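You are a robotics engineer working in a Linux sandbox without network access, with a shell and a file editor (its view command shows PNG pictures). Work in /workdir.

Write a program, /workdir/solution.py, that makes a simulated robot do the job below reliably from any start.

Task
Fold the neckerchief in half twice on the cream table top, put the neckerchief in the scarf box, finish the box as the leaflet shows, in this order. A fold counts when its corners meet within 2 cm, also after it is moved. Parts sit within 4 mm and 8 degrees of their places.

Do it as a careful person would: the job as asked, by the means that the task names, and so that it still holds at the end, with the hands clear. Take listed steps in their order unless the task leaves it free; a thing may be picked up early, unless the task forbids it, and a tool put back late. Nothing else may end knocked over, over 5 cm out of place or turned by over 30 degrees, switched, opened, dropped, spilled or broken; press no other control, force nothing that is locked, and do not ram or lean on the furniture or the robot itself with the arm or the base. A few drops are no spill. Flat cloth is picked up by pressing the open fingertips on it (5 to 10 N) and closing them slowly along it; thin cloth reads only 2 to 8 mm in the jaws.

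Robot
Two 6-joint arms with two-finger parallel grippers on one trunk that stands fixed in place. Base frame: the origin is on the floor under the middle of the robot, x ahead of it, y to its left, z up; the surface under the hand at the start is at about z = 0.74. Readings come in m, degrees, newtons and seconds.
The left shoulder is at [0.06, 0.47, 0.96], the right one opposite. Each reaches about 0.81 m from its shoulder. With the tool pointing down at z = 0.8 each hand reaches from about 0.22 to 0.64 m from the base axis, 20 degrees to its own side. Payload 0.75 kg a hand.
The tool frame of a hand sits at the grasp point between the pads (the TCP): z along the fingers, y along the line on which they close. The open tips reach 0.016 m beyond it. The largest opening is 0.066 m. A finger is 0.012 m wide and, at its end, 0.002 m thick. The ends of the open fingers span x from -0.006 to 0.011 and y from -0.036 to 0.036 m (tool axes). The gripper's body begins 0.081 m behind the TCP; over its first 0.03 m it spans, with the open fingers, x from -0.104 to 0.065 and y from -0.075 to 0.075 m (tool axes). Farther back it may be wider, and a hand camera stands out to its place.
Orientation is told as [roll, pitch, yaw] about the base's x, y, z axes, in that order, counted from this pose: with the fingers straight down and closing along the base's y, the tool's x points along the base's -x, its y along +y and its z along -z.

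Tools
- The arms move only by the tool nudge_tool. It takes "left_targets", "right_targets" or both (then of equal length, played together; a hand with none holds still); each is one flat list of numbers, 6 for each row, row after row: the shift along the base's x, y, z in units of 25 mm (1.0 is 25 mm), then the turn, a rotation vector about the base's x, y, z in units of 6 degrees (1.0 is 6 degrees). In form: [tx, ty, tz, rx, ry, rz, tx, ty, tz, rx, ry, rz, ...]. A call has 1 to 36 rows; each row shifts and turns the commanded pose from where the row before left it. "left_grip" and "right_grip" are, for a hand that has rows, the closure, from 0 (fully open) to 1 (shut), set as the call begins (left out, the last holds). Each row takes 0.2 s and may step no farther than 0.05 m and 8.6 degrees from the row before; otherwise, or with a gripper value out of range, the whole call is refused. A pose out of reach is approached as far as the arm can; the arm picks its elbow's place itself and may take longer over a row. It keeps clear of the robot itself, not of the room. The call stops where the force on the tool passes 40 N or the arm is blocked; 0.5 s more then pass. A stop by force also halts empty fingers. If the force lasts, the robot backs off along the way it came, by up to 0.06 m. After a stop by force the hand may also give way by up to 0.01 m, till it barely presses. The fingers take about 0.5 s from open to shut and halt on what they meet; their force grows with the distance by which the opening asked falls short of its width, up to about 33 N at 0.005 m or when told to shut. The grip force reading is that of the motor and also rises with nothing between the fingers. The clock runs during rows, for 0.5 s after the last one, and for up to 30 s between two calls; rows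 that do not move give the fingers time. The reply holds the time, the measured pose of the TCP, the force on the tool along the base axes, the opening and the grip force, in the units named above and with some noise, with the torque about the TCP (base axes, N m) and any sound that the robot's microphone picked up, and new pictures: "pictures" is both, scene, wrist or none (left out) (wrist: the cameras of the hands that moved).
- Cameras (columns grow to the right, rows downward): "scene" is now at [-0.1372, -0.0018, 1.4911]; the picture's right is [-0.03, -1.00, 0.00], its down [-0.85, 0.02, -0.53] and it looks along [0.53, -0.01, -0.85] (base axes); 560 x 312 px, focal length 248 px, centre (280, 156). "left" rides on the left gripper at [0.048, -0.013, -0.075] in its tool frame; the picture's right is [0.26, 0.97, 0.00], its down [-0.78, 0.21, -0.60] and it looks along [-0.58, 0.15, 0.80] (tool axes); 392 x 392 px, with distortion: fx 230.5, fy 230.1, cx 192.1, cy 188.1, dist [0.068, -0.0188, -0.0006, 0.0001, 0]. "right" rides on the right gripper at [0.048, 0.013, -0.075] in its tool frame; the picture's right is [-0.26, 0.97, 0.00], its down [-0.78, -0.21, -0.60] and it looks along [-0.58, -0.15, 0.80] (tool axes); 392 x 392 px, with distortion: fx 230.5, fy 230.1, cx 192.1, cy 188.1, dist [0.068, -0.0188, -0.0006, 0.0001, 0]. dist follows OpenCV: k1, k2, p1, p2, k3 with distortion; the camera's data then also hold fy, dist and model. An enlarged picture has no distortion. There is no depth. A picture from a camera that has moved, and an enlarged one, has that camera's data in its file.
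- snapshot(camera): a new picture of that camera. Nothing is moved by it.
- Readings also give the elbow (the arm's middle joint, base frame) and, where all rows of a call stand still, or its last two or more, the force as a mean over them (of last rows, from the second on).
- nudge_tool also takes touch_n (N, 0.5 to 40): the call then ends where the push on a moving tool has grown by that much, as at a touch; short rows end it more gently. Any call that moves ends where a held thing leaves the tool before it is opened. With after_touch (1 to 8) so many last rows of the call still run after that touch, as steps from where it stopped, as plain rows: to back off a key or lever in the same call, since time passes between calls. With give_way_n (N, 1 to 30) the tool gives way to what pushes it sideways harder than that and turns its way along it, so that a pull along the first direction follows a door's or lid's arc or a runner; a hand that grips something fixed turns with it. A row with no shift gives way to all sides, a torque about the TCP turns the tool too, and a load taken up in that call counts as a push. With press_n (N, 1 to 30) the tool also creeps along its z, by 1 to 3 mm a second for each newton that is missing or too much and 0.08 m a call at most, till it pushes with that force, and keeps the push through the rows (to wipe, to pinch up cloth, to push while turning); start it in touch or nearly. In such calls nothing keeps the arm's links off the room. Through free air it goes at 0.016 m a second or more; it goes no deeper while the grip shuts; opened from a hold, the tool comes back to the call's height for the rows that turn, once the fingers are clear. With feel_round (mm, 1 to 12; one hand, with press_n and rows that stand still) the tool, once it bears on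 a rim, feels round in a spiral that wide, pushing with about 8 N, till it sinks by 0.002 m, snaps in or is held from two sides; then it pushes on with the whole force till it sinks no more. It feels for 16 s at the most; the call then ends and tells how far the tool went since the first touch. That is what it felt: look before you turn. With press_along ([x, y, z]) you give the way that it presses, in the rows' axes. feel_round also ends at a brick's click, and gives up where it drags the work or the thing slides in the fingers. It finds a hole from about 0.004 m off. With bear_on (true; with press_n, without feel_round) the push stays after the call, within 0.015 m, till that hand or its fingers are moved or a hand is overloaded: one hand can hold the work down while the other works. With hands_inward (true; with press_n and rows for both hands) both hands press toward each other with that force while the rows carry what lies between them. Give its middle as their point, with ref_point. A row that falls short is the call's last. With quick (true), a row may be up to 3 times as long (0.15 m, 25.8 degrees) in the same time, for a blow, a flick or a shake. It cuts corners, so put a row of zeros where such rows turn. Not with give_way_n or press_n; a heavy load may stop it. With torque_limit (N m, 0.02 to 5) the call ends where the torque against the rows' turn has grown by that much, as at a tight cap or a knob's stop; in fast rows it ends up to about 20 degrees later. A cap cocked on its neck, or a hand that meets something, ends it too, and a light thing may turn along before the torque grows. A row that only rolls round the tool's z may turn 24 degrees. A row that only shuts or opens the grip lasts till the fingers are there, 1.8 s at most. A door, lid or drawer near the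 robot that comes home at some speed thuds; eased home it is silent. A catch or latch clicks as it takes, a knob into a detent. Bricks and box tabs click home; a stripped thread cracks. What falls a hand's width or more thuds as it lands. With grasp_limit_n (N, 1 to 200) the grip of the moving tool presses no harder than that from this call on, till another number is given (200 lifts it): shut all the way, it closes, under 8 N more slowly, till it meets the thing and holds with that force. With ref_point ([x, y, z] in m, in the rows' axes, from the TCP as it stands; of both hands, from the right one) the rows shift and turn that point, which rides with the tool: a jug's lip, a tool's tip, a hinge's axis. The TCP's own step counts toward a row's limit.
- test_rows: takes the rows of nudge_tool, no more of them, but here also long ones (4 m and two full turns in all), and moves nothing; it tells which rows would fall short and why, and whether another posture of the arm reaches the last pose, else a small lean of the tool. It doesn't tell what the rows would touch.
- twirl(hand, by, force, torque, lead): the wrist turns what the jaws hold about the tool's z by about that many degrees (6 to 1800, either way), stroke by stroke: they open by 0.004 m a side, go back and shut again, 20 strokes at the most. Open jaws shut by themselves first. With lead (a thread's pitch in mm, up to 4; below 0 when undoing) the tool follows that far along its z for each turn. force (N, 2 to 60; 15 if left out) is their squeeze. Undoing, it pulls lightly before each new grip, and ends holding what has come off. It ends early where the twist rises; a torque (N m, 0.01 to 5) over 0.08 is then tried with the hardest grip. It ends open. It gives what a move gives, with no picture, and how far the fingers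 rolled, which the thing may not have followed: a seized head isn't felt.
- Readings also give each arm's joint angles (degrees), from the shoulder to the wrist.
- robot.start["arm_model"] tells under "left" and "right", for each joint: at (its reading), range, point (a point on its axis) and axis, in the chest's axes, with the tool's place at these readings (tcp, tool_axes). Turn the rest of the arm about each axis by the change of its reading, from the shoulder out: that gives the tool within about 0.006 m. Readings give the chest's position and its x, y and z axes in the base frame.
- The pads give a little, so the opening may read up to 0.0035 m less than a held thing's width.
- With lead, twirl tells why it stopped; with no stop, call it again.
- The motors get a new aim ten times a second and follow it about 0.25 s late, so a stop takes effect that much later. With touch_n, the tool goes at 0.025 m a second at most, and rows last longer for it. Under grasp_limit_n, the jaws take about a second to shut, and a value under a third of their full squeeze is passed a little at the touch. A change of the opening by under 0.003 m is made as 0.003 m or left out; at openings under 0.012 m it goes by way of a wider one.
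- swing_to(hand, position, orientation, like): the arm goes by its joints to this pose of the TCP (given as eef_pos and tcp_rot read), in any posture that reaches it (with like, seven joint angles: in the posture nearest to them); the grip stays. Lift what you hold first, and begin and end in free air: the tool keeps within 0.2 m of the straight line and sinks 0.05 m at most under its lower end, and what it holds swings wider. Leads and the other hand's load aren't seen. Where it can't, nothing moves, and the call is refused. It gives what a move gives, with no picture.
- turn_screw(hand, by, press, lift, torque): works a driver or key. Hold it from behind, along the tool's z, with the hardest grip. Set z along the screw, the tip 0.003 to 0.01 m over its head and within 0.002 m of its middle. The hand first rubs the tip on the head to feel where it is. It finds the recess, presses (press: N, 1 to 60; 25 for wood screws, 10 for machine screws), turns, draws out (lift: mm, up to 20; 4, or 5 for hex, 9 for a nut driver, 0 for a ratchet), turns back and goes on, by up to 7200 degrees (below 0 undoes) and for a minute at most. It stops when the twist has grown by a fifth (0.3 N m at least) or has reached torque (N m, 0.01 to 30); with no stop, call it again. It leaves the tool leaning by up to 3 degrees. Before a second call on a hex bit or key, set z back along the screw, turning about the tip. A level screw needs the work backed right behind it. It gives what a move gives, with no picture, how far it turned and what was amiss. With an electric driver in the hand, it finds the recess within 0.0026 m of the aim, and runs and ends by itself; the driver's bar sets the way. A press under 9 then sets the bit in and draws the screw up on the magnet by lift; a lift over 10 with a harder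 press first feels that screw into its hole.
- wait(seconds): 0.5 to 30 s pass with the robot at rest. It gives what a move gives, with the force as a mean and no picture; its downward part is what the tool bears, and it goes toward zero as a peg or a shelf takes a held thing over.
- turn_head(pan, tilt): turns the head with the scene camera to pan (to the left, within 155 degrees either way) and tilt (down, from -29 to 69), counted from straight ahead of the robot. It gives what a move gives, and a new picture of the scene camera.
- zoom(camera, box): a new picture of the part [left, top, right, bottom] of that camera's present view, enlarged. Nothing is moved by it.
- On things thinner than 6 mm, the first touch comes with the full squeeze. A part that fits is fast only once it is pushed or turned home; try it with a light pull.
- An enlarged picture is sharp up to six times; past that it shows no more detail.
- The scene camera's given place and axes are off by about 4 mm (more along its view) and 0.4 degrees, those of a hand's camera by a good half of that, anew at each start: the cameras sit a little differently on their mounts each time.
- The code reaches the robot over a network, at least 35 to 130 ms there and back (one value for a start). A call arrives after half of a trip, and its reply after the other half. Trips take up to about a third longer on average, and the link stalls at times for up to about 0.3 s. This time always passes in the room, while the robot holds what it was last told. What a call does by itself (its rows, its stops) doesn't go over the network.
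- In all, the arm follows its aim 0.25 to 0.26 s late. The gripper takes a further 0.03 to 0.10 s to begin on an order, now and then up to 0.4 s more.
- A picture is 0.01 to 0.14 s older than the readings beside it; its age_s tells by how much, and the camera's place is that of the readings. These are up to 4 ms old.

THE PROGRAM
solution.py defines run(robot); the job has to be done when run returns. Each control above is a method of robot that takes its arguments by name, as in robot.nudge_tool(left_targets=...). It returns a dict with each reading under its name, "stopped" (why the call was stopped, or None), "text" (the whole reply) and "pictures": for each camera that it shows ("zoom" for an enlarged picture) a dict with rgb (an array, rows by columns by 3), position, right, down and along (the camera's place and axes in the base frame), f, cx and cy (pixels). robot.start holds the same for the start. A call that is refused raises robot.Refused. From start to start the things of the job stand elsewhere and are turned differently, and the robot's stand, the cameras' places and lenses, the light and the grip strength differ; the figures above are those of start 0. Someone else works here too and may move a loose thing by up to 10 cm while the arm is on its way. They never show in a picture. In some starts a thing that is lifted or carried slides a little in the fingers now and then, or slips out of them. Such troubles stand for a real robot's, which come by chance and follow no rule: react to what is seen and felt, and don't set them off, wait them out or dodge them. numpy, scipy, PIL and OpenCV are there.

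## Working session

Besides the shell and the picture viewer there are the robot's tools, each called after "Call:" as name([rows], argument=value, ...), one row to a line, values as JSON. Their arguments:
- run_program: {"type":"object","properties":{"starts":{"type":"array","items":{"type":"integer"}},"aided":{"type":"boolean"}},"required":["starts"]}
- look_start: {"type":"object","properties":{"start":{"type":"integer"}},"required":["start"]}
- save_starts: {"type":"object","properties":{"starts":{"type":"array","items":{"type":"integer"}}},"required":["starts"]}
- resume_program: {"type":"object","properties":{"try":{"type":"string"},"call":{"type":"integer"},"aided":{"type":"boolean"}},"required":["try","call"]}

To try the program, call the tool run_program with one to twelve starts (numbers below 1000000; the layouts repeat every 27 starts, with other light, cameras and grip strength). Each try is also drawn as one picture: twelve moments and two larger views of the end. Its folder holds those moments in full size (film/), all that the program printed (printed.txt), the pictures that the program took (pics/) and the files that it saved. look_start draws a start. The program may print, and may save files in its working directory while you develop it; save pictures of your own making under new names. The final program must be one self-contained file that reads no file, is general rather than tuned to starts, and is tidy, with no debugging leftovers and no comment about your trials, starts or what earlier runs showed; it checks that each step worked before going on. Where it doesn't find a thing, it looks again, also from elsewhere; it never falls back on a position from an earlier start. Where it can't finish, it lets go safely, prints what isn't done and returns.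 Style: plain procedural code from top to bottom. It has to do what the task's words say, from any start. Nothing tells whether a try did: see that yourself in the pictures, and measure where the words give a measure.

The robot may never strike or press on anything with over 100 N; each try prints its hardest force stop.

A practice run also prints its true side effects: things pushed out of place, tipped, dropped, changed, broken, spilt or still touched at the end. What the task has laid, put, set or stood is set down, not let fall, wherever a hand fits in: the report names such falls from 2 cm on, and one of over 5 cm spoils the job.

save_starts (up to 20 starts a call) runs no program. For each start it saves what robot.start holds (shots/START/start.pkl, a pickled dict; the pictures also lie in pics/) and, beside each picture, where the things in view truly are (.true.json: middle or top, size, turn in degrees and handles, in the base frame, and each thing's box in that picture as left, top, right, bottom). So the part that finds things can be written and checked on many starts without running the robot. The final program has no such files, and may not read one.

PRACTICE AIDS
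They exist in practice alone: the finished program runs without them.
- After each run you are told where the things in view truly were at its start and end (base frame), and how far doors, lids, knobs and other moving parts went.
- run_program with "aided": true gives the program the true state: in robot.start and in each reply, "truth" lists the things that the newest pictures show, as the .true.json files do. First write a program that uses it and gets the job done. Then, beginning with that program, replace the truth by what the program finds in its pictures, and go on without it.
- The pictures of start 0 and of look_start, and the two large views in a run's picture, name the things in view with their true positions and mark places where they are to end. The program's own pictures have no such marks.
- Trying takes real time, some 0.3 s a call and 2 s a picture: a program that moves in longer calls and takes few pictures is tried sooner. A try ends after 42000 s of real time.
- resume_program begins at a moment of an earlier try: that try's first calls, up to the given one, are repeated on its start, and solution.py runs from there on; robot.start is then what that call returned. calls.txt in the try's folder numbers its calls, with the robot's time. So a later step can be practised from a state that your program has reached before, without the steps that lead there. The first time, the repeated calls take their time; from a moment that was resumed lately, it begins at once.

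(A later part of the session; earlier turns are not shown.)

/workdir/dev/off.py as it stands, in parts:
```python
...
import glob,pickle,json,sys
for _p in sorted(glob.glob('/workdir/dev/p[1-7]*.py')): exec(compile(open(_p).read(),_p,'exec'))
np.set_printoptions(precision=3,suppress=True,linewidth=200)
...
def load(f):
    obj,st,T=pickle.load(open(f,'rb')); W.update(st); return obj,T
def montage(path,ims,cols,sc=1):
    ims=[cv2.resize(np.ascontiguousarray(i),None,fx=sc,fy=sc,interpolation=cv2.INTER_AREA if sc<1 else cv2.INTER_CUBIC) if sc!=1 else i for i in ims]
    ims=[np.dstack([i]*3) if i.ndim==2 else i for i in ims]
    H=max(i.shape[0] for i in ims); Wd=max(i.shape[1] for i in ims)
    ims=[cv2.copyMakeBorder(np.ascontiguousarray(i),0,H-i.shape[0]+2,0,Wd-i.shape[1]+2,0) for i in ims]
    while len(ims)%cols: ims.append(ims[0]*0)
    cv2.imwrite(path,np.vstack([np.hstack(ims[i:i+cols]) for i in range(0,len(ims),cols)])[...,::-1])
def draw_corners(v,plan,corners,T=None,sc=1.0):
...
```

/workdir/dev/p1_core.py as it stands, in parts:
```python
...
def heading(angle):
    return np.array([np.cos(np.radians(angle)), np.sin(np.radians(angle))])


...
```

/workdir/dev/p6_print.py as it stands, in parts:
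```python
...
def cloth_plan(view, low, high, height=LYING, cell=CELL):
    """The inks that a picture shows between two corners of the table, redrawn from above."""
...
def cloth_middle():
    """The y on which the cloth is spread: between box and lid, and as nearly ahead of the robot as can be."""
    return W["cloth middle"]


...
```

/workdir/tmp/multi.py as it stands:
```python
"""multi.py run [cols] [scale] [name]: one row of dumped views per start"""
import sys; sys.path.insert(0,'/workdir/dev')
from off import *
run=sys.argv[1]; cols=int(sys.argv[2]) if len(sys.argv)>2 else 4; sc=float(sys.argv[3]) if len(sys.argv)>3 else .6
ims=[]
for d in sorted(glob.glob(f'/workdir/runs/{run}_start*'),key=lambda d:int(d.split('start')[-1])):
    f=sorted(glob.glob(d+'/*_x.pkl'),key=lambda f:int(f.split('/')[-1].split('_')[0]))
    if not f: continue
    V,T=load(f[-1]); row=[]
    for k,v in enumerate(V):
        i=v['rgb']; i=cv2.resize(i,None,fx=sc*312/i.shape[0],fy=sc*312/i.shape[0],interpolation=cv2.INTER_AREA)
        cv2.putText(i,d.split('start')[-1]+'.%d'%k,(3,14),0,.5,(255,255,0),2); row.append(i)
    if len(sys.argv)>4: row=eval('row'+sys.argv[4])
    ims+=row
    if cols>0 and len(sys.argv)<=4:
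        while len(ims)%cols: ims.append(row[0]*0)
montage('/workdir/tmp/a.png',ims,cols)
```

View /workdir/tmp/a.png

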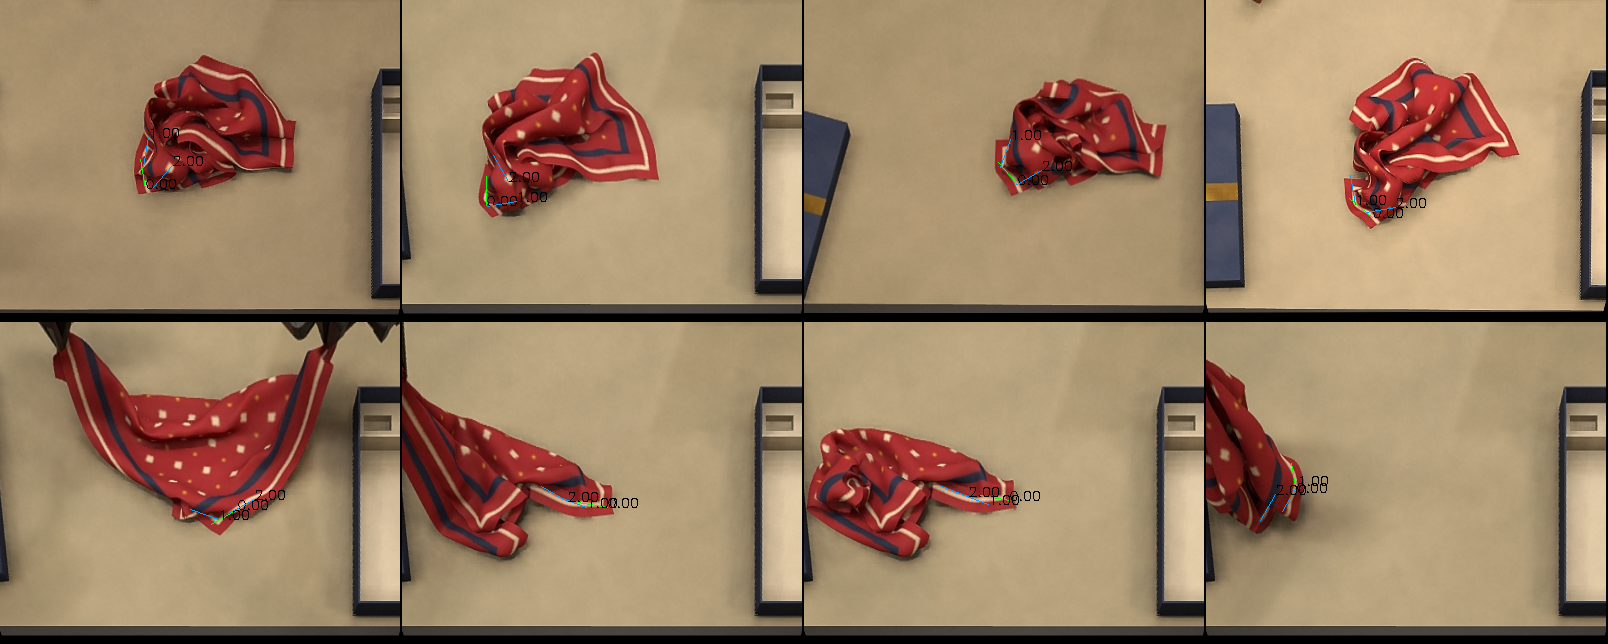

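Call:
run_program(starts=[4,5,9,12,19,23], aided=true)

```text
start 4: the program ran to its end; ended at 274 s after 139 calls; force stops 0; side effects: none; picture: runs/046_start4/film.png
truly, at the start (base frame, m): neckerchief middle [0.447, 0.159, 0.759], its own corners [[0.431, 0.244, 0.741], [0.391, 0.153, 0.741], [0.406, -0.017, 0.741], [0.509, 0.177, 0.741]], 27% lying open; cream table top top [0.56, 0.1, 0.74], turned -90.0 degrees; scarf box top [0.36, -0.285, 0.744], turned -90.0 degrees; scarf box lid middle [0.432, 0.501, 0.766], turned -84.0 degrees; scent bottle middle [0.682, 0.542, 0.756], turned -42.0 degrees; cedar block middle [0.743, 0.293, 0.755], turned 9.0 degrees; ring case middle [0.47, 0.294, 0.755], turned 60.0 degrees; guest soap middle [0.376, -0.054, 0.754], turned -178.0 degrees; lip balm middle [0.645, -0.189, 0.754], turned 58.0 degrees; scarf box middle [0.39, -0.285, 0.76], turned -90.0 degrees
truly, at the end (base frame, m): neckerchief middle [0.477, 0.069, 0.744], its own corners [[0.3, 0.274, 0.741], [0.599, 0.252, 0.742], [0.676, -0.067, 0.771], [0.303, -0.122, 0.741]], 81% lying open; cream table top top [0.56, 0.1, 0.74], turned -90.0 degrees; scarf box top [0.36, -0.285, 0.744], turned -90.0 degrees; scarf box lid middle [0.432, 0.501, 0.766], turned -84.0 degrees; scent bottle middle [0.682, 0.542, 0.756], turned -42.0 degrees; cedar block middle [0.743, 0.293, 0.755], turned 9.0 degrees; ring case middle [0.318, 0.685, 0.755], turned 135.0 degrees; guest soap middle [0.376, -0.481, 0.754], turned 90.0 degrees; lip balm middle [0.577, -0.46, 0.754], turned 0.0 degrees

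start 5: the program ran to its end; ended at 285 s after 144 calls; force stops 0; side effects: none; picture: runs/046_start5/film.png
truly, at the start (base frame, m): neckerchief middle [0.438, -0.102, 0.76], its own corners [[0.411, -0.018, 0.741], [0.373, -0.146, 0.741], [0.442, -0.26, 0.741], [0.513, -0.087, 0.741]], 26% lying open; cream table top top [0.56, -0.05, 0.74], turned -90.0 degrees; scarf box top [0.359, -0.435, 0.744], turned -90.0 degrees; scarf box lid middle [0.39, 0.309, 0.766], turned -169.0 degrees; scent bottle middle [0.645, 0.379, 0.756], turned -21.0 degrees; cedar block middle [0.585, 0.284, 0.755], turned -15.0 degrees; ring case middle [0.597, 0.055, 0.755], turned 47.0 degrees; guest soap middle [0.585, -0.314, 0.754], turned -162.0 degrees; lip balm middle [0.631, -0.141, 0.754], turned -35.0 degrees; scarf box middle [0.39, -0.435, 0.76], turned -90.0 degrees
truly, at the end (base frame, m): neckerchief middle [0.518, -0.045, 0.745], its own corners [[0.358, 0.123, 0.752], [0.57, 0.045, 0.743], [0.612, -0.263, 0.741], [0.316, -0.176, 0.741]], 66% lying open; cream table top top [0.56, -0.05, 0.74], turned -90.0 degrees; scarf box top [0.359, -0.435, 0.744], turned -90.0 degrees; scarf box lid middle [0.39, 0.309, 0.766], turned -169.0 degrees; scent bottle middle [0.645, 0.379, 0.756], turned -21.0 degrees; cedar block middle [0.585, 0.284, 0.755], turned -15.0 degrees; ring case middle [0.605, 0.469, 0.755], turned 90.0 degrees; guest soap middle [0.601, -0.433, 0.754], turned -180.0 degrees; lip balm middle [0.602, -0.512, 0.754], turned -90.0 degrees; scarf box middle [0.39, -0.435, 0.76], turned -90.0 degrees

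start 9: the program ran to its end; ended at 298 s after 146 calls; force stops 0; side effects: none; picture: runs/046_start9/film.png
truly, at the start (base frame, m): neckerchief middle [0.41, -0.052, 0.761], its own corners [[0.377, 0.064, 0.744], [0.362, -0.053, 0.741], [0.407, -0.228, 0.741], [0.482, 0.009, 0.741]], 21% lying open; cream table top top [0.56, 0.0, 0.74], turned -90.0 degrees; scarf box top [0.359, -0.385, 0.744], turned -90.0 degrees; scarf box lid middle [0.426, 0.376, 0.766], turned -91.0 degrees; scent bottle middle [0.396, 0.182, 0.756], turned -121.0 degrees; cedar block middle [0.531, 0.143, 0.755], turned 158.0 degrees; ring case middle [0.719, 0.305, 0.755], turned -101.0 degrees; guest soap middle [0.624, -0.306, 0.754], turned -35.0 degrees; lip balm middle [0.663, -0.075, 0.754], turned 88.0 degrees; scarf box middle [0.39, -0.385, 0.76], turned -90.0 degrees
truly, at the end (base frame, m): neckerchief middle [0.49, 0.011, 0.743], its own corners [[0.325, 0.221, 0.748], [0.621, 0.18, 0.742], [0.61, -0.19, 0.741], [0.327, -0.141, 0.743]], 81% lying open; cream table top top [0.56, 0.0, 0.74], turned -90.0 degrees; scarf box top [0.321, -0.396, 0.744], turned -91.0 degrees; scarf box lid middle [0.426, 0.376, 0.766], turned -91.0 degrees; scent bottle middle [0.439, 0.58, 0.756], turned -89.0 degrees; cedar block middle [0.562, 0.581, 0.755], turned -179.0 degrees; ring case middle [0.719, 0.305, 0.755], turned -101.0 degrees; guest soap middle [0.624, -0.306, 0.754], turned -35.0 degrees; lip balm middle [0.613, -0.381, 0.754], turned 82.0 degrees; scarf box middle [0.352, -0.397, 0.76], turned -91.0 degrees

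start 12: the program ran to its end; ended at 310 s after 163 calls; force stops 0; side effects: none; picture: runs/046_start12/film.png
truly, at the start (base frame, m): neckerchief middle [0.494, -0.068, 0.762], its own corners [[0.47, 0.03, 0.742], [0.432, -0.086, 0.741], [0.422, -0.221, 0.741], [0.537, -0.039, 0.741]], 23% lying open; cream table top top [0.61, -0.05, 0.74], turned -90.0 degrees; scarf box top [0.409, -0.435, 0.744], turned -90.0 degrees; scarf box lid middle [0.461, 0.411, 0.766], turned -162.0 degrees; scent bottle middle [0.549, 0.053, 0.756], turned -162.0 degrees; cedar block middle [0.516, 0.11, 0.755], turned -18.0 degrees; ring case middle [0.425, 0.102, 0.755], turned -90.0 degrees; guest soap middle [0.678, -0.178, 0.754], turned 171.0 degrees; lip balm middle [0.64, -0.537, 0.754], turned -77.0 degrees; scarf box middle [0.44, -0.435, 0.76], turned -90.0 degrees; leaflet middle [0.819, -0.439, 0.873], turned -83.0 degrees
truly, at the end (base frame, m): neckerchief middle [0.274, 0.121, 0.74], its own corners [[0.285, 0.198, 0.741], [0.296, 0.15, 0.767], [0.325, 0.048, 0.741], [0.285, 0.121, 0.578]], 15% lying open; cream table top top [0.61, -0.05, 0.74], turned -90.0 degrees; scarf box top [0.409, -0.435, 0.744], turned -90.0 degrees; scarf box lid middle [0.461, 0.411, 0.766], turned -162.0 degrees; scent bottle middle [0.621, 0.449, 0.756], turned -90.0 degrees; cedar block middle [0.623, 0.529, 0.755], turned -1.0 degrees; ring case middle [0.281, 0.33, 0.755], turned -45.0 degrees; guest soap middle [0.559, -0.631, 0.754], turned 135.0 degrees; lip balm middle [0.64, -0.537, 0.754], turned -77.0 degrees; scarf box middle [0.44, -0.435, 0.76], turned -90.0 degrees

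start 19: the program ran to its end; ended at 277 s after 145 calls; force stops 0; side effects: none; picture: runs/046_start19/film.png
truly, at the start (base frame, m): neckerchief middle [0.389, -0.093, 0.758], its own corners [[0.377, -0.002, 0.741], [0.346, -0.112, 0.741], [0.334, -0.251, 0.741], [0.467, -0.023, 0.741]], 25% lying open; cream table top top [0.56, -0.05, 0.74], turned -90.0 degrees; scarf box top [0.359, -0.435, 0.744], turned -90.0 degrees; scarf box lid middle [0.416, 0.382, 0.766], turned -80.0 degrees; scent bottle middle [0.715, 0.47, 0.756], turned -85.0 degrees; cedar block middle [0.382, 0.162, 0.755], turned -165.0 degrees; ring case middle [0.647, 0.144, 0.755], turned 137.0 degrees; guest soap middle [0.582, -0.187, 0.754], turned -100.0 degrees; lip balm middle [0.594, -0.357, 0.754], turned -74.0 degrees; scarf box middle [0.39, -0.435, 0.76], turned -90.0 degrees
truly, at the end (base frame, m): neckerchief middle [0.474, 0.007, 0.741], its own corners [[0.321, 0.229, 0.741], [0.699, 0.161, 0.741], [0.639, -0.201, 0.741], [0.255, -0.151, 0.741]], 97% lying open; cream table top top [0.56, -0.05, 0.74], turned -90.0 degrees; scarf box top [0.359, -0.435, 0.744], turned -90.0 degrees; scarf box lid middle [0.416, 0.382, 0.766], turned -80.0 degrees; scent bottle middle [0.715, 0.47, 0.756], turned -85.0 degrees; cedar block middle [0.305, 0.549, 0.755], turned -90.0 degrees; ring case middle [0.622, 0.473, 0.755], turned -180.0 degrees; guest soap middle [0.601, -0.411, 0.754], turned -90.0 degrees; lip balm middle [0.596, -0.464, 0.754], turned -91.0 degrees; scarf box middle [0.39, -0.435, 0.76], turned -90.0 degrees

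start 23: the program ran to its end; ended at 204 s after 102 calls; force stops 0; side effects: neckerchief is still touched; picture: runs/046_start23/film.png
truly, at the start (base frame, m): neckerchief middle [0.448, 0.005, 0.761], its own corners [[0.415, 0.095, 0.741], [0.4, -0.027, 0.741], [0.452, -0.168, 0.741], [0.499, 0.066, 0.741]], 25% lying open; cream table top top [0.56, 0.0, 0.74], turned -90.0 degrees; scarf box top [0.359, -0.385, 0.744], turned -90.0 degrees; scarf box lid middle [0.374, 0.407, 0.766], turned -178.0 degrees; scent bottle middle [0.714, 0.423, 0.756], turned -139.0 degrees; cedar block middle [0.694, 0.229, 0.755], turned 60.0 degrees; ring case middle [0.613, 0.449, 0.755], turned -30.0 degrees; guest soap middle [0.597, -0.422, 0.754], turned 74.0 degrees; lip balm middle [0.581, -0.237, 0.754], turned -49.0 degrees; scarf box middle [0.39, -0.385, 0.76], turned -90.0 degrees
truly, at the end (base frame, m): neckerchief middle [0.221, -0.128, 0.759], its own corners [[0.219, -0.208, 0.741], [0.173, -0.052, 0.71], [0.263, -0.176, 0.774], [0.218, -0.098, 0.759]], 15% lying open; cream table top top [0.56, 0.0, 0.74], turned -90.0 degrees; scarf box top [0.359, -0.385, 0.744], turned -90.0 degrees; scarf box lid middle [0.374, 0.407, 0.766], turned -178.0 degrees; scent bottle middle [0.714, 0.423, 0.756], turned -139.0 degrees; cedar block middle [0.694, 0.229, 0.755], turned 60.0 degrees; ring case middle [0.613, 0.449, 0.755], turned -30.0 degrees; guest soap middle [0.597, -0.422, 0.754], turned 74.0 degrees; lip balm middle [0.607, -0.342, 0.754], turned -90.0 degrees; scarf box middle [0.39, -0.385, 0.76], turned -90.0 degrees
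```

```bash
cd /workdir; for d in runs/046_*; do echo == $d; sed -n '/MARK clear/,$p' $d/log.txt | grep -v "near\|down\|pressed\|MARK" | cut -c1-150 | head -24; done; grep -h "near\|down\|pressed\|pinched" runs/046_start{4,23}/log.txt | grep -v "set down" | cut -c1-90; python3 tmp/multi.py 046 3 1 "[-1:]"
```

```text
== runs/046_start12
216 #124 pinched [('left', array([ 4.726, -4.163,  0.91 ]), 0.0097)]
218 #125 lifted [0.0092]
237 #129 tip right 0 (array([ 0.422, -0.027]), 10.000000000000007, np.int64(0))
251 #137 pinched [('right', array([6.537, 5.444, 2.808]), 0.0115)]
252 #138 lifted [0.0112]
279 #147 close look left [-2.26  -1.076] 0.03
279 #147 tip left 1 (array([ 0.372, -0.061]), -30.983548379247196, np.int64(12))
290 #152 pinched [('left', array([ 6.938, -6.382,  3.337]), 0.0022)]
292 #153 lifted [0.0022]
292 #154 corners [ 0.54   0.206  0.741  0.367 -0.06   0.744  0.595 -0.169  0.759  0.42   0.065  0.741] 0.45
297 #156 !! nudge_tool stopped in row 6 (right hand): the held thing left the tool; the commanded pose is now the measured one []
310 #162 pass1 [0.285 0.198 0.741 0.296 0.15  0.767 0.325 0.048 0.741 0.285 0.121 0.578] 0.15
== runs/046_start19
177 #104 pinched [('left', array([ 11.428, -10.195,  -0.182]), 0.0034)]
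178 #105 lifted [0.0034]
198 #109 tip right 0 (array([0.445, 0.027]), 90.0, np.int64(18))
212 #117 pinched [('right', array([ 3.232, 11.291,  5.42 ]), 0.0022)]
214 #118 lifted [0.0022]
241 #127 tip left 0 (array([0.463, 0.031]), -49.999999999999986, np.int64(6))
256 #135 pinched [('left', array([ 7.115, -7.166,  0.652]), 0.0022)]
257 #136 lifted [0.0022]
257 #137 corners [ 0.566  0.17   0.744  0.449  0.035  0.749  0.589 -0.157  0.807  0.513 -0.018  0.742] 0.25
277 #144 pass1 [ 0.321  0.229  0.741  0.699  0.161  0.741  0.639 -0.201  0.741  0.255 -0.151  0.741] 0.97
== runs/046_start23
99 #60 pinched [('left', array([-1.358, -6.307,  0.161]), 0.0143)]
100 #61 lifted [0.0017]
119 #65 tip right 0 (array([0.373, 0.019]), 80.0, np.int64(0))
135 #73 pinched [('right', array([6.116, 9.952, 4.337]), 0.0026)]
137 #74 lifted [0.0024]
165 #83 tip left 0 (array([ 0.465, -0.045]), -40.0, np.int64(24))
179 #91 pinched [('left', array([ 12.679, -12.647,   2.911]), 0.0022)]
180 #92 lifted [0.0022]
180 #93 corners [ 0.533  0.215  0.742  0.608 -0.108  0.765  0.586 -0.244  0.817  0.44  -0.076  0.741] 0.28
186 #95 !! nudge_tool stopped in row 4 (left hand): the held thing left the tool; the commanded pose is now the measured one []
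204 #101 pass1 [ 0.219 -0.208  0.741  0.173 -0.052  0.71   0.263 -0.176  0.774  0.218 -0.098  0.759] 0.15
== runs/046_start4
179 #102 pinched [('left', array([ 0.867, -1.088,  0.59 ]), 0.0022)]
181 #103 lifted [0.0022]
200 #107 close look right [-0.963  0.733] 0.06
200 #107 tip right 1 (array([ 0.366, -0.012]), 75.05181234802234, np.int64(0))
213 #113 pinched [('right', array([4.071, 6.634, 1.314]), 0.0022)]
215 #114 lifted [0.0022]
239 #123 close look left [-3.366  0.961] 0.01
239 #123 tip left 1 (array([0.354, 0.124]), -53.79792728241385, np.int64(0))
252 #129 pinched [('left', array([ 3.83 , -5.195,  0.928]), 0.002)]
254 #130 lifted [0.002]
254 #131 corners [ 0.615  0.331  0.747  0.335  0.13   0.76   0.575 -0.151  0.807  0.35   0.059  0.741] 0.48
274 #138 pass1 [ 0.3    0.274  0.741  0.599  0.252  0.742  0.676 -0.067  0.771  0.303 -0.122  0.741] 0.81
== runs/046_start5
183 #104 pinched [('left', array([ 9.055, -2.001,  1.373]), 0.0149)]
184 #105 lifted [0.0019]
204 #109 tip right 0 (array([0.393, 0.033]), -9.999999999999993, np.int64(12))
218 #117 pinched [('right', array([9.327, 6.794, 3.099]), 0.0022)]
219 #118 lifted [0.0022]
249 #127 tip left 0 (array([ 0.424, -0.057]), -59.999999999999986, np.int64(18))
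262 #134 pinched [('left', array([11.113, -9.912,  3.053]), 0.0022)]
264 #135 lifted [0.0022]
264 #136 corners [ 0.564  0.013  0.741  0.406 -0.104  0.741  0.573 -0.244  0.807  0.538 -0.141  0.758] 0.33
285 #143 pass1 [ 0.358  0.123  0.752  0.57   0.045  0.743  0.612 -0.263  0.741  0.316 -0.176  0.741] 0.66
== runs/046_start9
200 #106 pinched [('left', array([ 4.337, -5.463,  0.508]), 0.0073)]
202 #107 lifted [0.0035]
220 #111 close look right [-4.191 -0.364] 0.50
220 #111 tip right 1 (array([ 0.372, -0.053]), 90.30142621368533, np.int64(0))
234 #118 pinched [('right', array([2.74 , 6.378, 1.916]), 0.0024)]
236 #119 lifted [0.0024]
261 #128 close look left [0.64  7.469] 0.47
261 #128 tip left 1 (array([0.376, 0.067]), -42.36896596500179, np.int64(0))
276 #136 pinched [('left', array([ 5.678, -6.883,  0.344]), 0.0032)]
278 #137 lifted [0.0022]
278 #138 corners [ 0.609  0.24   0.753  0.385  0.077  0.744  0.574 -0.214  0.812  0.378 -0.005  0.743] 0.44
298 #145 pass1 [ 0.325  0.221  0.748  0.621  0.18   0.742  0.61  -0.19   0.741  0.327 -0.141  0.743] 0.81
169 #98 near [array([ 0.543,  0.396, 24.832])]
170 #99 down [array([-1.973,  2.118,  5.97 ])]
172 #100 pressed [array([-0.694,  1.108,  0.484])]
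179 #102 pinched [('left', array([ 0.867, -1.088,  0.59 ]), 0.0022)]
202 #109 near [array([ 0.379,  0.005, 20.71 ])]
204 #110 down [array([ 0.171, -0.766,  4.974])]
206 #111 pressed [array([2.523, 3.739, 1.278])]
213 #113 pinched [('right', array([4.071, 6.634, 1.314]), 0.0022)]
242 #125 near [array([ 0.703, -0.889, 21.227])]
243 #126 down [array([-1.033, -0.546,  2.189])]
245 #127 pressed [array([ 1.88 , -3.897,  0.692])]
252 #129 pinched [('left', array([ 3.83 , -5.195,  0.928]), 0.002)]
89 #56 near [array([ 1.785,  2.338, 24.157])]
90 #57 down [array([ 0.888,  0.097, 12.762])]
92 #58 pressed [array([ 1.289, -1.597,  0.069])]
99 #60 pinched [('left', array([-1.358, -6.307,  0.161]), 0.0143)]
125 #69 near [array([-0.506, -2.999, 17.48 ])]
126 #70 down [array([1.798, 0.275, 7.513])]
128 #71 pressed [array([5.562, 5.899, 4.88 ])]
135 #73 pinched [('right', array([6.116, 9.952, 4.337]), 0.0026)]
169 #87 near [array([ 0.723, -1.321, 21.2  ])]
170 #88 down [array([ 0.557, -1.778,  8.354])]
172 #89 pressed [array([ 5.295, -8.345,  2.909])]
179 #91 pinched [('left', array([ 12.679, -12.647,   2.911]), 0.0022)]
```

View /workdir/tmp/a.png

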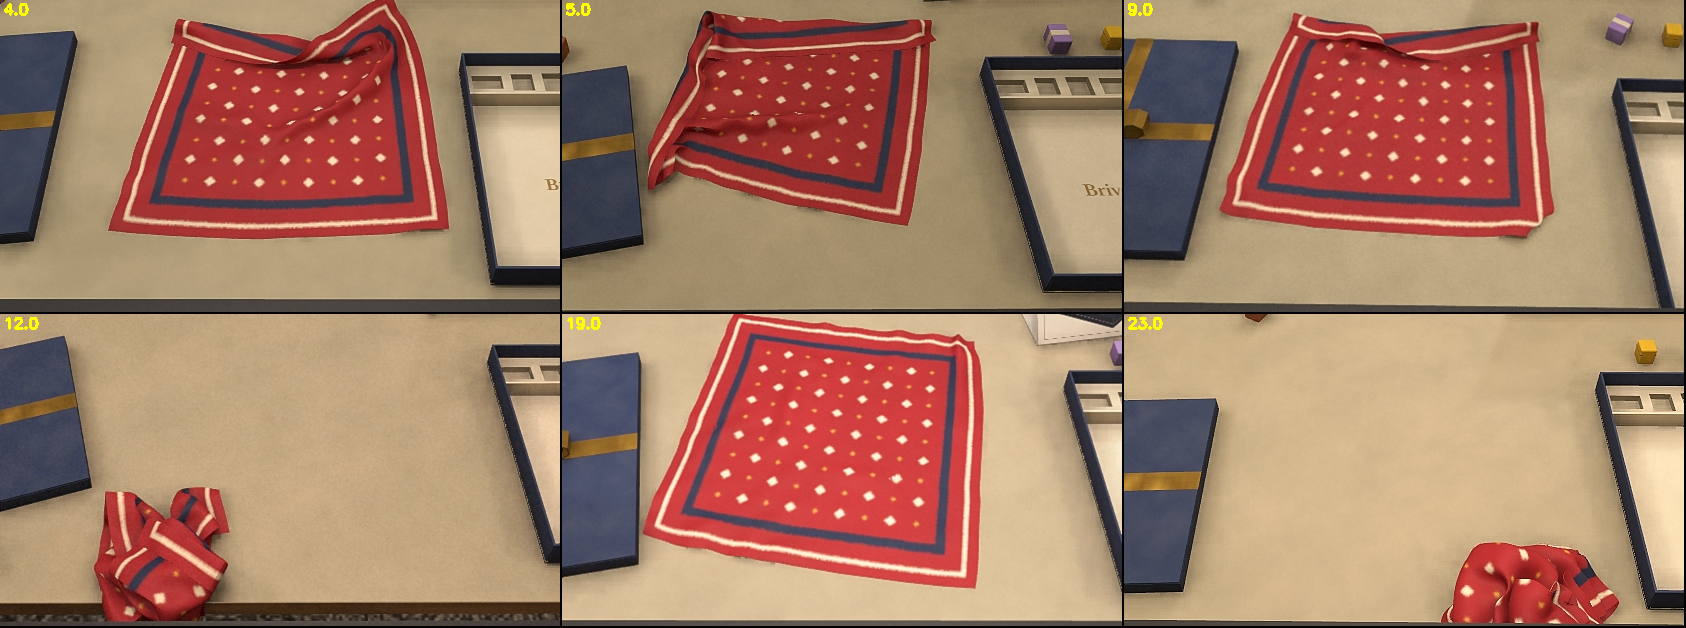

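```bash
cd /workdir; cat > tmp/tips.py <<'E'
import sys; sys.path.insert(0,'/workdir/dev')
from off import *
ims=[]
for d in sorted(glob.glob(f'runs/{sys.argv[1]}_start*'),key=lambda d:int(d.split('start')[-1])):
    for f in sorted(glob.glob(d+'/*_tip.pkl')):
        (v,corners,spot),T=load(f); plan=cloth_plan(v,(.22,cloth_middle()-.27),(.68,cloth_middle()+.27))
        a=heading(spot[1]+90); im=draw_corners(v,plan,[(np.array([spot[0]-.022*a,a*.63,a*0]),len(corners))],T,1.1)
        cv2.putText(im,d.split('start')[-1],(3,16),0,.6,(255,255,0),2); ims.append(im)
montage('tmp/a.png',ims,4)
E
python3 tmp/tips.py 046; python3 - <<'E'
import json
for s in range(27):
    T=json.load(open(f'/workdir/shots/{s}/pics/000_scene.true.json'))['things']
    t=[x for x in T if 'table' in x['name']]; b=[x for x in T if x['name']=='scarf box' and 'centre' in x]
    print(s,[x.get('top',x.get('centre')) for x in t],[x['centre'][:2] for x in b], t[0].get('size') if t and s<2 else '',end=' | ')
E
echo; grep -n "move\|!!\|~~\|set down" runs/046_start9/log.txt | cut -c1-150
```

```text
0 [] [[0.39, -0.385]]  | 1 [[0.56, 0.0, 0.74]] [] [1.39, 0.73] | 2 [[0.56, 0.1, 0.74]] [[0.39, -0.285]]  | 3 [[0.56, 0.0, 0.74]] [[0.39, -0.385]]  | 4 [[0.56, 0.1, 0.74]] [[0.39, -0.285]]  | 5 [[0.56, -0.05, 0.74]] [[0.39, -0.435]]  | 6 [[0.56, -0.1, 0.74]] [[0.39, -0.485]]  | 7 [[0.56, 0.0, 0.74]] [[0.39, -0.385]]  | 8 [] []  | 9 [[0.56, 0.0, 0.74]] [[0.39, -0.385]]  | 10 [[0.56, 0.0, 0.74]] [[0.39, -0.385]]  | 11 [[0.56, 0.05, 0.74]] [[0.39, -0.335]]  | 12 [[0.61, -0.05, 0.74]] [[0.44, -0.435]]  | 13 [[0.56, 0.0, 0.74]] [[0.39, -0.385]]  | 14 [[0.56, -0.05, 0.74]] [[0.39, -0.435]]  | 15 [[0.56, 0.05, 0.74]] [[0.39, -0.335]]  | 16 [[0.56, -0.1, 0.74]] [[0.39, -0.485]]  | 17 [[0.56, 0.0, 0.74]] [[0.39, -0.385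]]  | 18 [[0.56, 0.0, 0.74]] [[0.39, -0.385]]  | 19 [[0.56, -0.05, 0.74]] [[0.39, -0.435]]  | 20 [[0.56, 0.1, 0.74]] [[0.39, -0.285]]  | 21 [[0.51, -0.05, 0.74]] [[0.466, -0.435]]  | 22 [] [[0.39, -0.385]]  | 23 [[0.56, 0.0, 0.74]] [[0.39, -0.385]]  | 24 [[0.56, -0.1, 0.74]] [[0.39, -0.485]]  | 25 [[0.56, 0.0, 0.74]] [[0.39, -0.385]]  | 26 [] [[0.39, -0.385]]  | 
5:33 #24 move left scent bottle [ 0.396  0.18  57.938] (270, 0) [ 0.44   0.576 90.   ]
9:70 #36 set down [ 0.591  2.13  -0.227]
11:77 #44 move left cedar block [ 0.531  0.14  68.   ] (270, 0) [ 0.56   0.576 90.   ]
14:94 #52 move left cedar block [  0.565   0.1   -21.327] (0, 12) [0.56  0.576 0.   ]
18:128 #66 set down [2.579 0.408 0.294]
20:135 #74 move right lip balm [ 0.663 -0.079 -2.179] (45, 48) [ 0.6   -0.384  0.   ]
24:174 #92 set down [10.42  -1.619  6.129]
```

View /workdir/tmp/a.png

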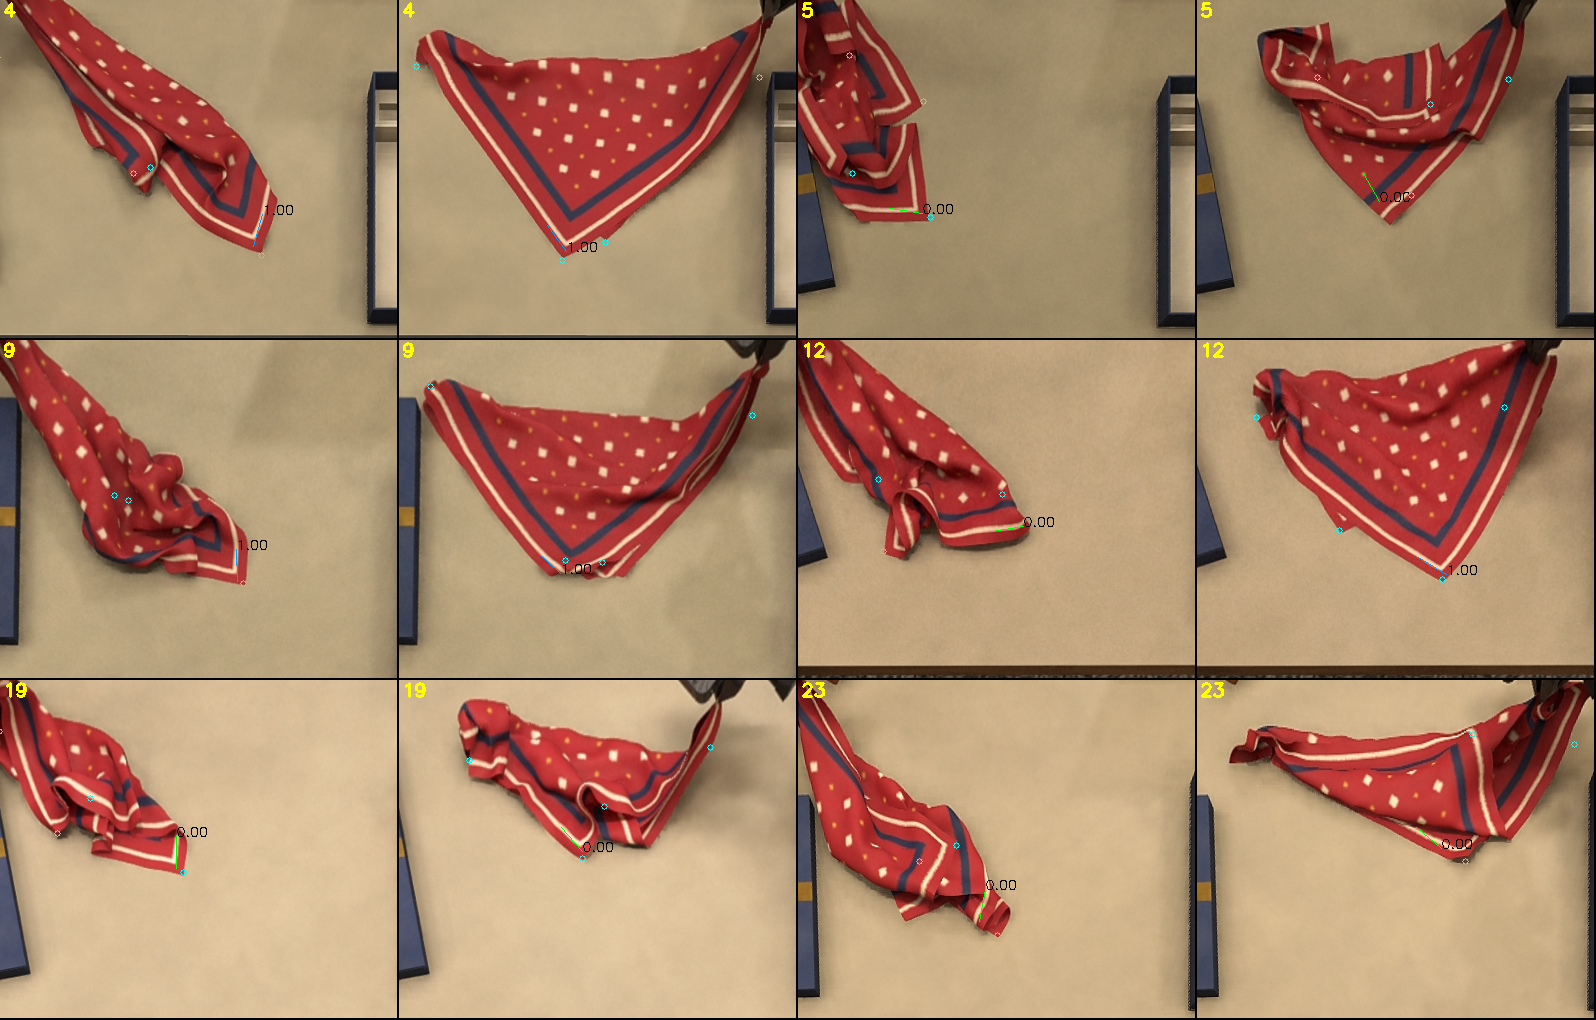

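```bash
cd /workdir; ls dev runs tmp | head -150; wc -l dev/*.py
```

```text
dev:
arm.py
base0.py
build.py
ed.py
m_cal.py
m_g.py
m_look.py
m_x.py
off.py
p1_core.py
p2_calib.py
p3_see.py
p4_gifts.py
p5_lid.py
p6_print.py
p7_cloth.py
p8_dev.py
vis.py
x_util.py

runs:
002_start1
004_start1
005_start1
006_start1
007_start1
008_start1
008_start55
009_start1003
009_start2005
009_start3009
009_start4020
010_start1
011_start1
011_start20
011_start21
011_start3
012_start1
013_start1
014_start1
015_start1
016_start1
017_start1
018_start1
019_start1
020_start1
021_start1
022_start1
023_start1
024_start1
025_start1
026_start1
027_start1
028_start1
029_start1
030_start1
031_start1
032_start1
033_start1
034_start1
035_start1
036_start1
037_start12
037_start15
037_start21
037_start25
037_start3
037_start8
038_start3
039_start3
040_start3
041_start3
042_start3
043_start3
044_start3
045_start0
045_start12
045_start16
045_start23
045_start4
045_start9
046_start12
046_start19
046_start23
046_start4
046_start5
046_start9

tmp:
a.png
b.png
c1.py
c2.py
c3.py
l1.py
l2.py
l3.py
last.sh
lay.py
m0.png
m12.png
m24.png
mg.py
mont.py
multi.py
r1.py
show.py
t1.py
t2.py
tips.py
v.py
x_util_old.py
   14 dev/arm.py
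   38 dev/base0.py
   11 dev/build.py
    8 dev/ed.py
   15 dev/m_cal.py
   12 dev/m_g.py
   16 dev/m_look.py
   14 dev/m_x.py
   36 dev/off.py
  435 dev/p1_core.py
  212 dev/p2_calib.py
  123 dev/p3_see.py
  331 dev/p4_gifts.py
  173 dev/p5_lid.py
  145 dev/p6_print.py
  199 dev/p7_cloth.py
   43 dev/p8_dev.py
   67 dev/vis.py
   13 dev/x_util.py
 1905 total
```

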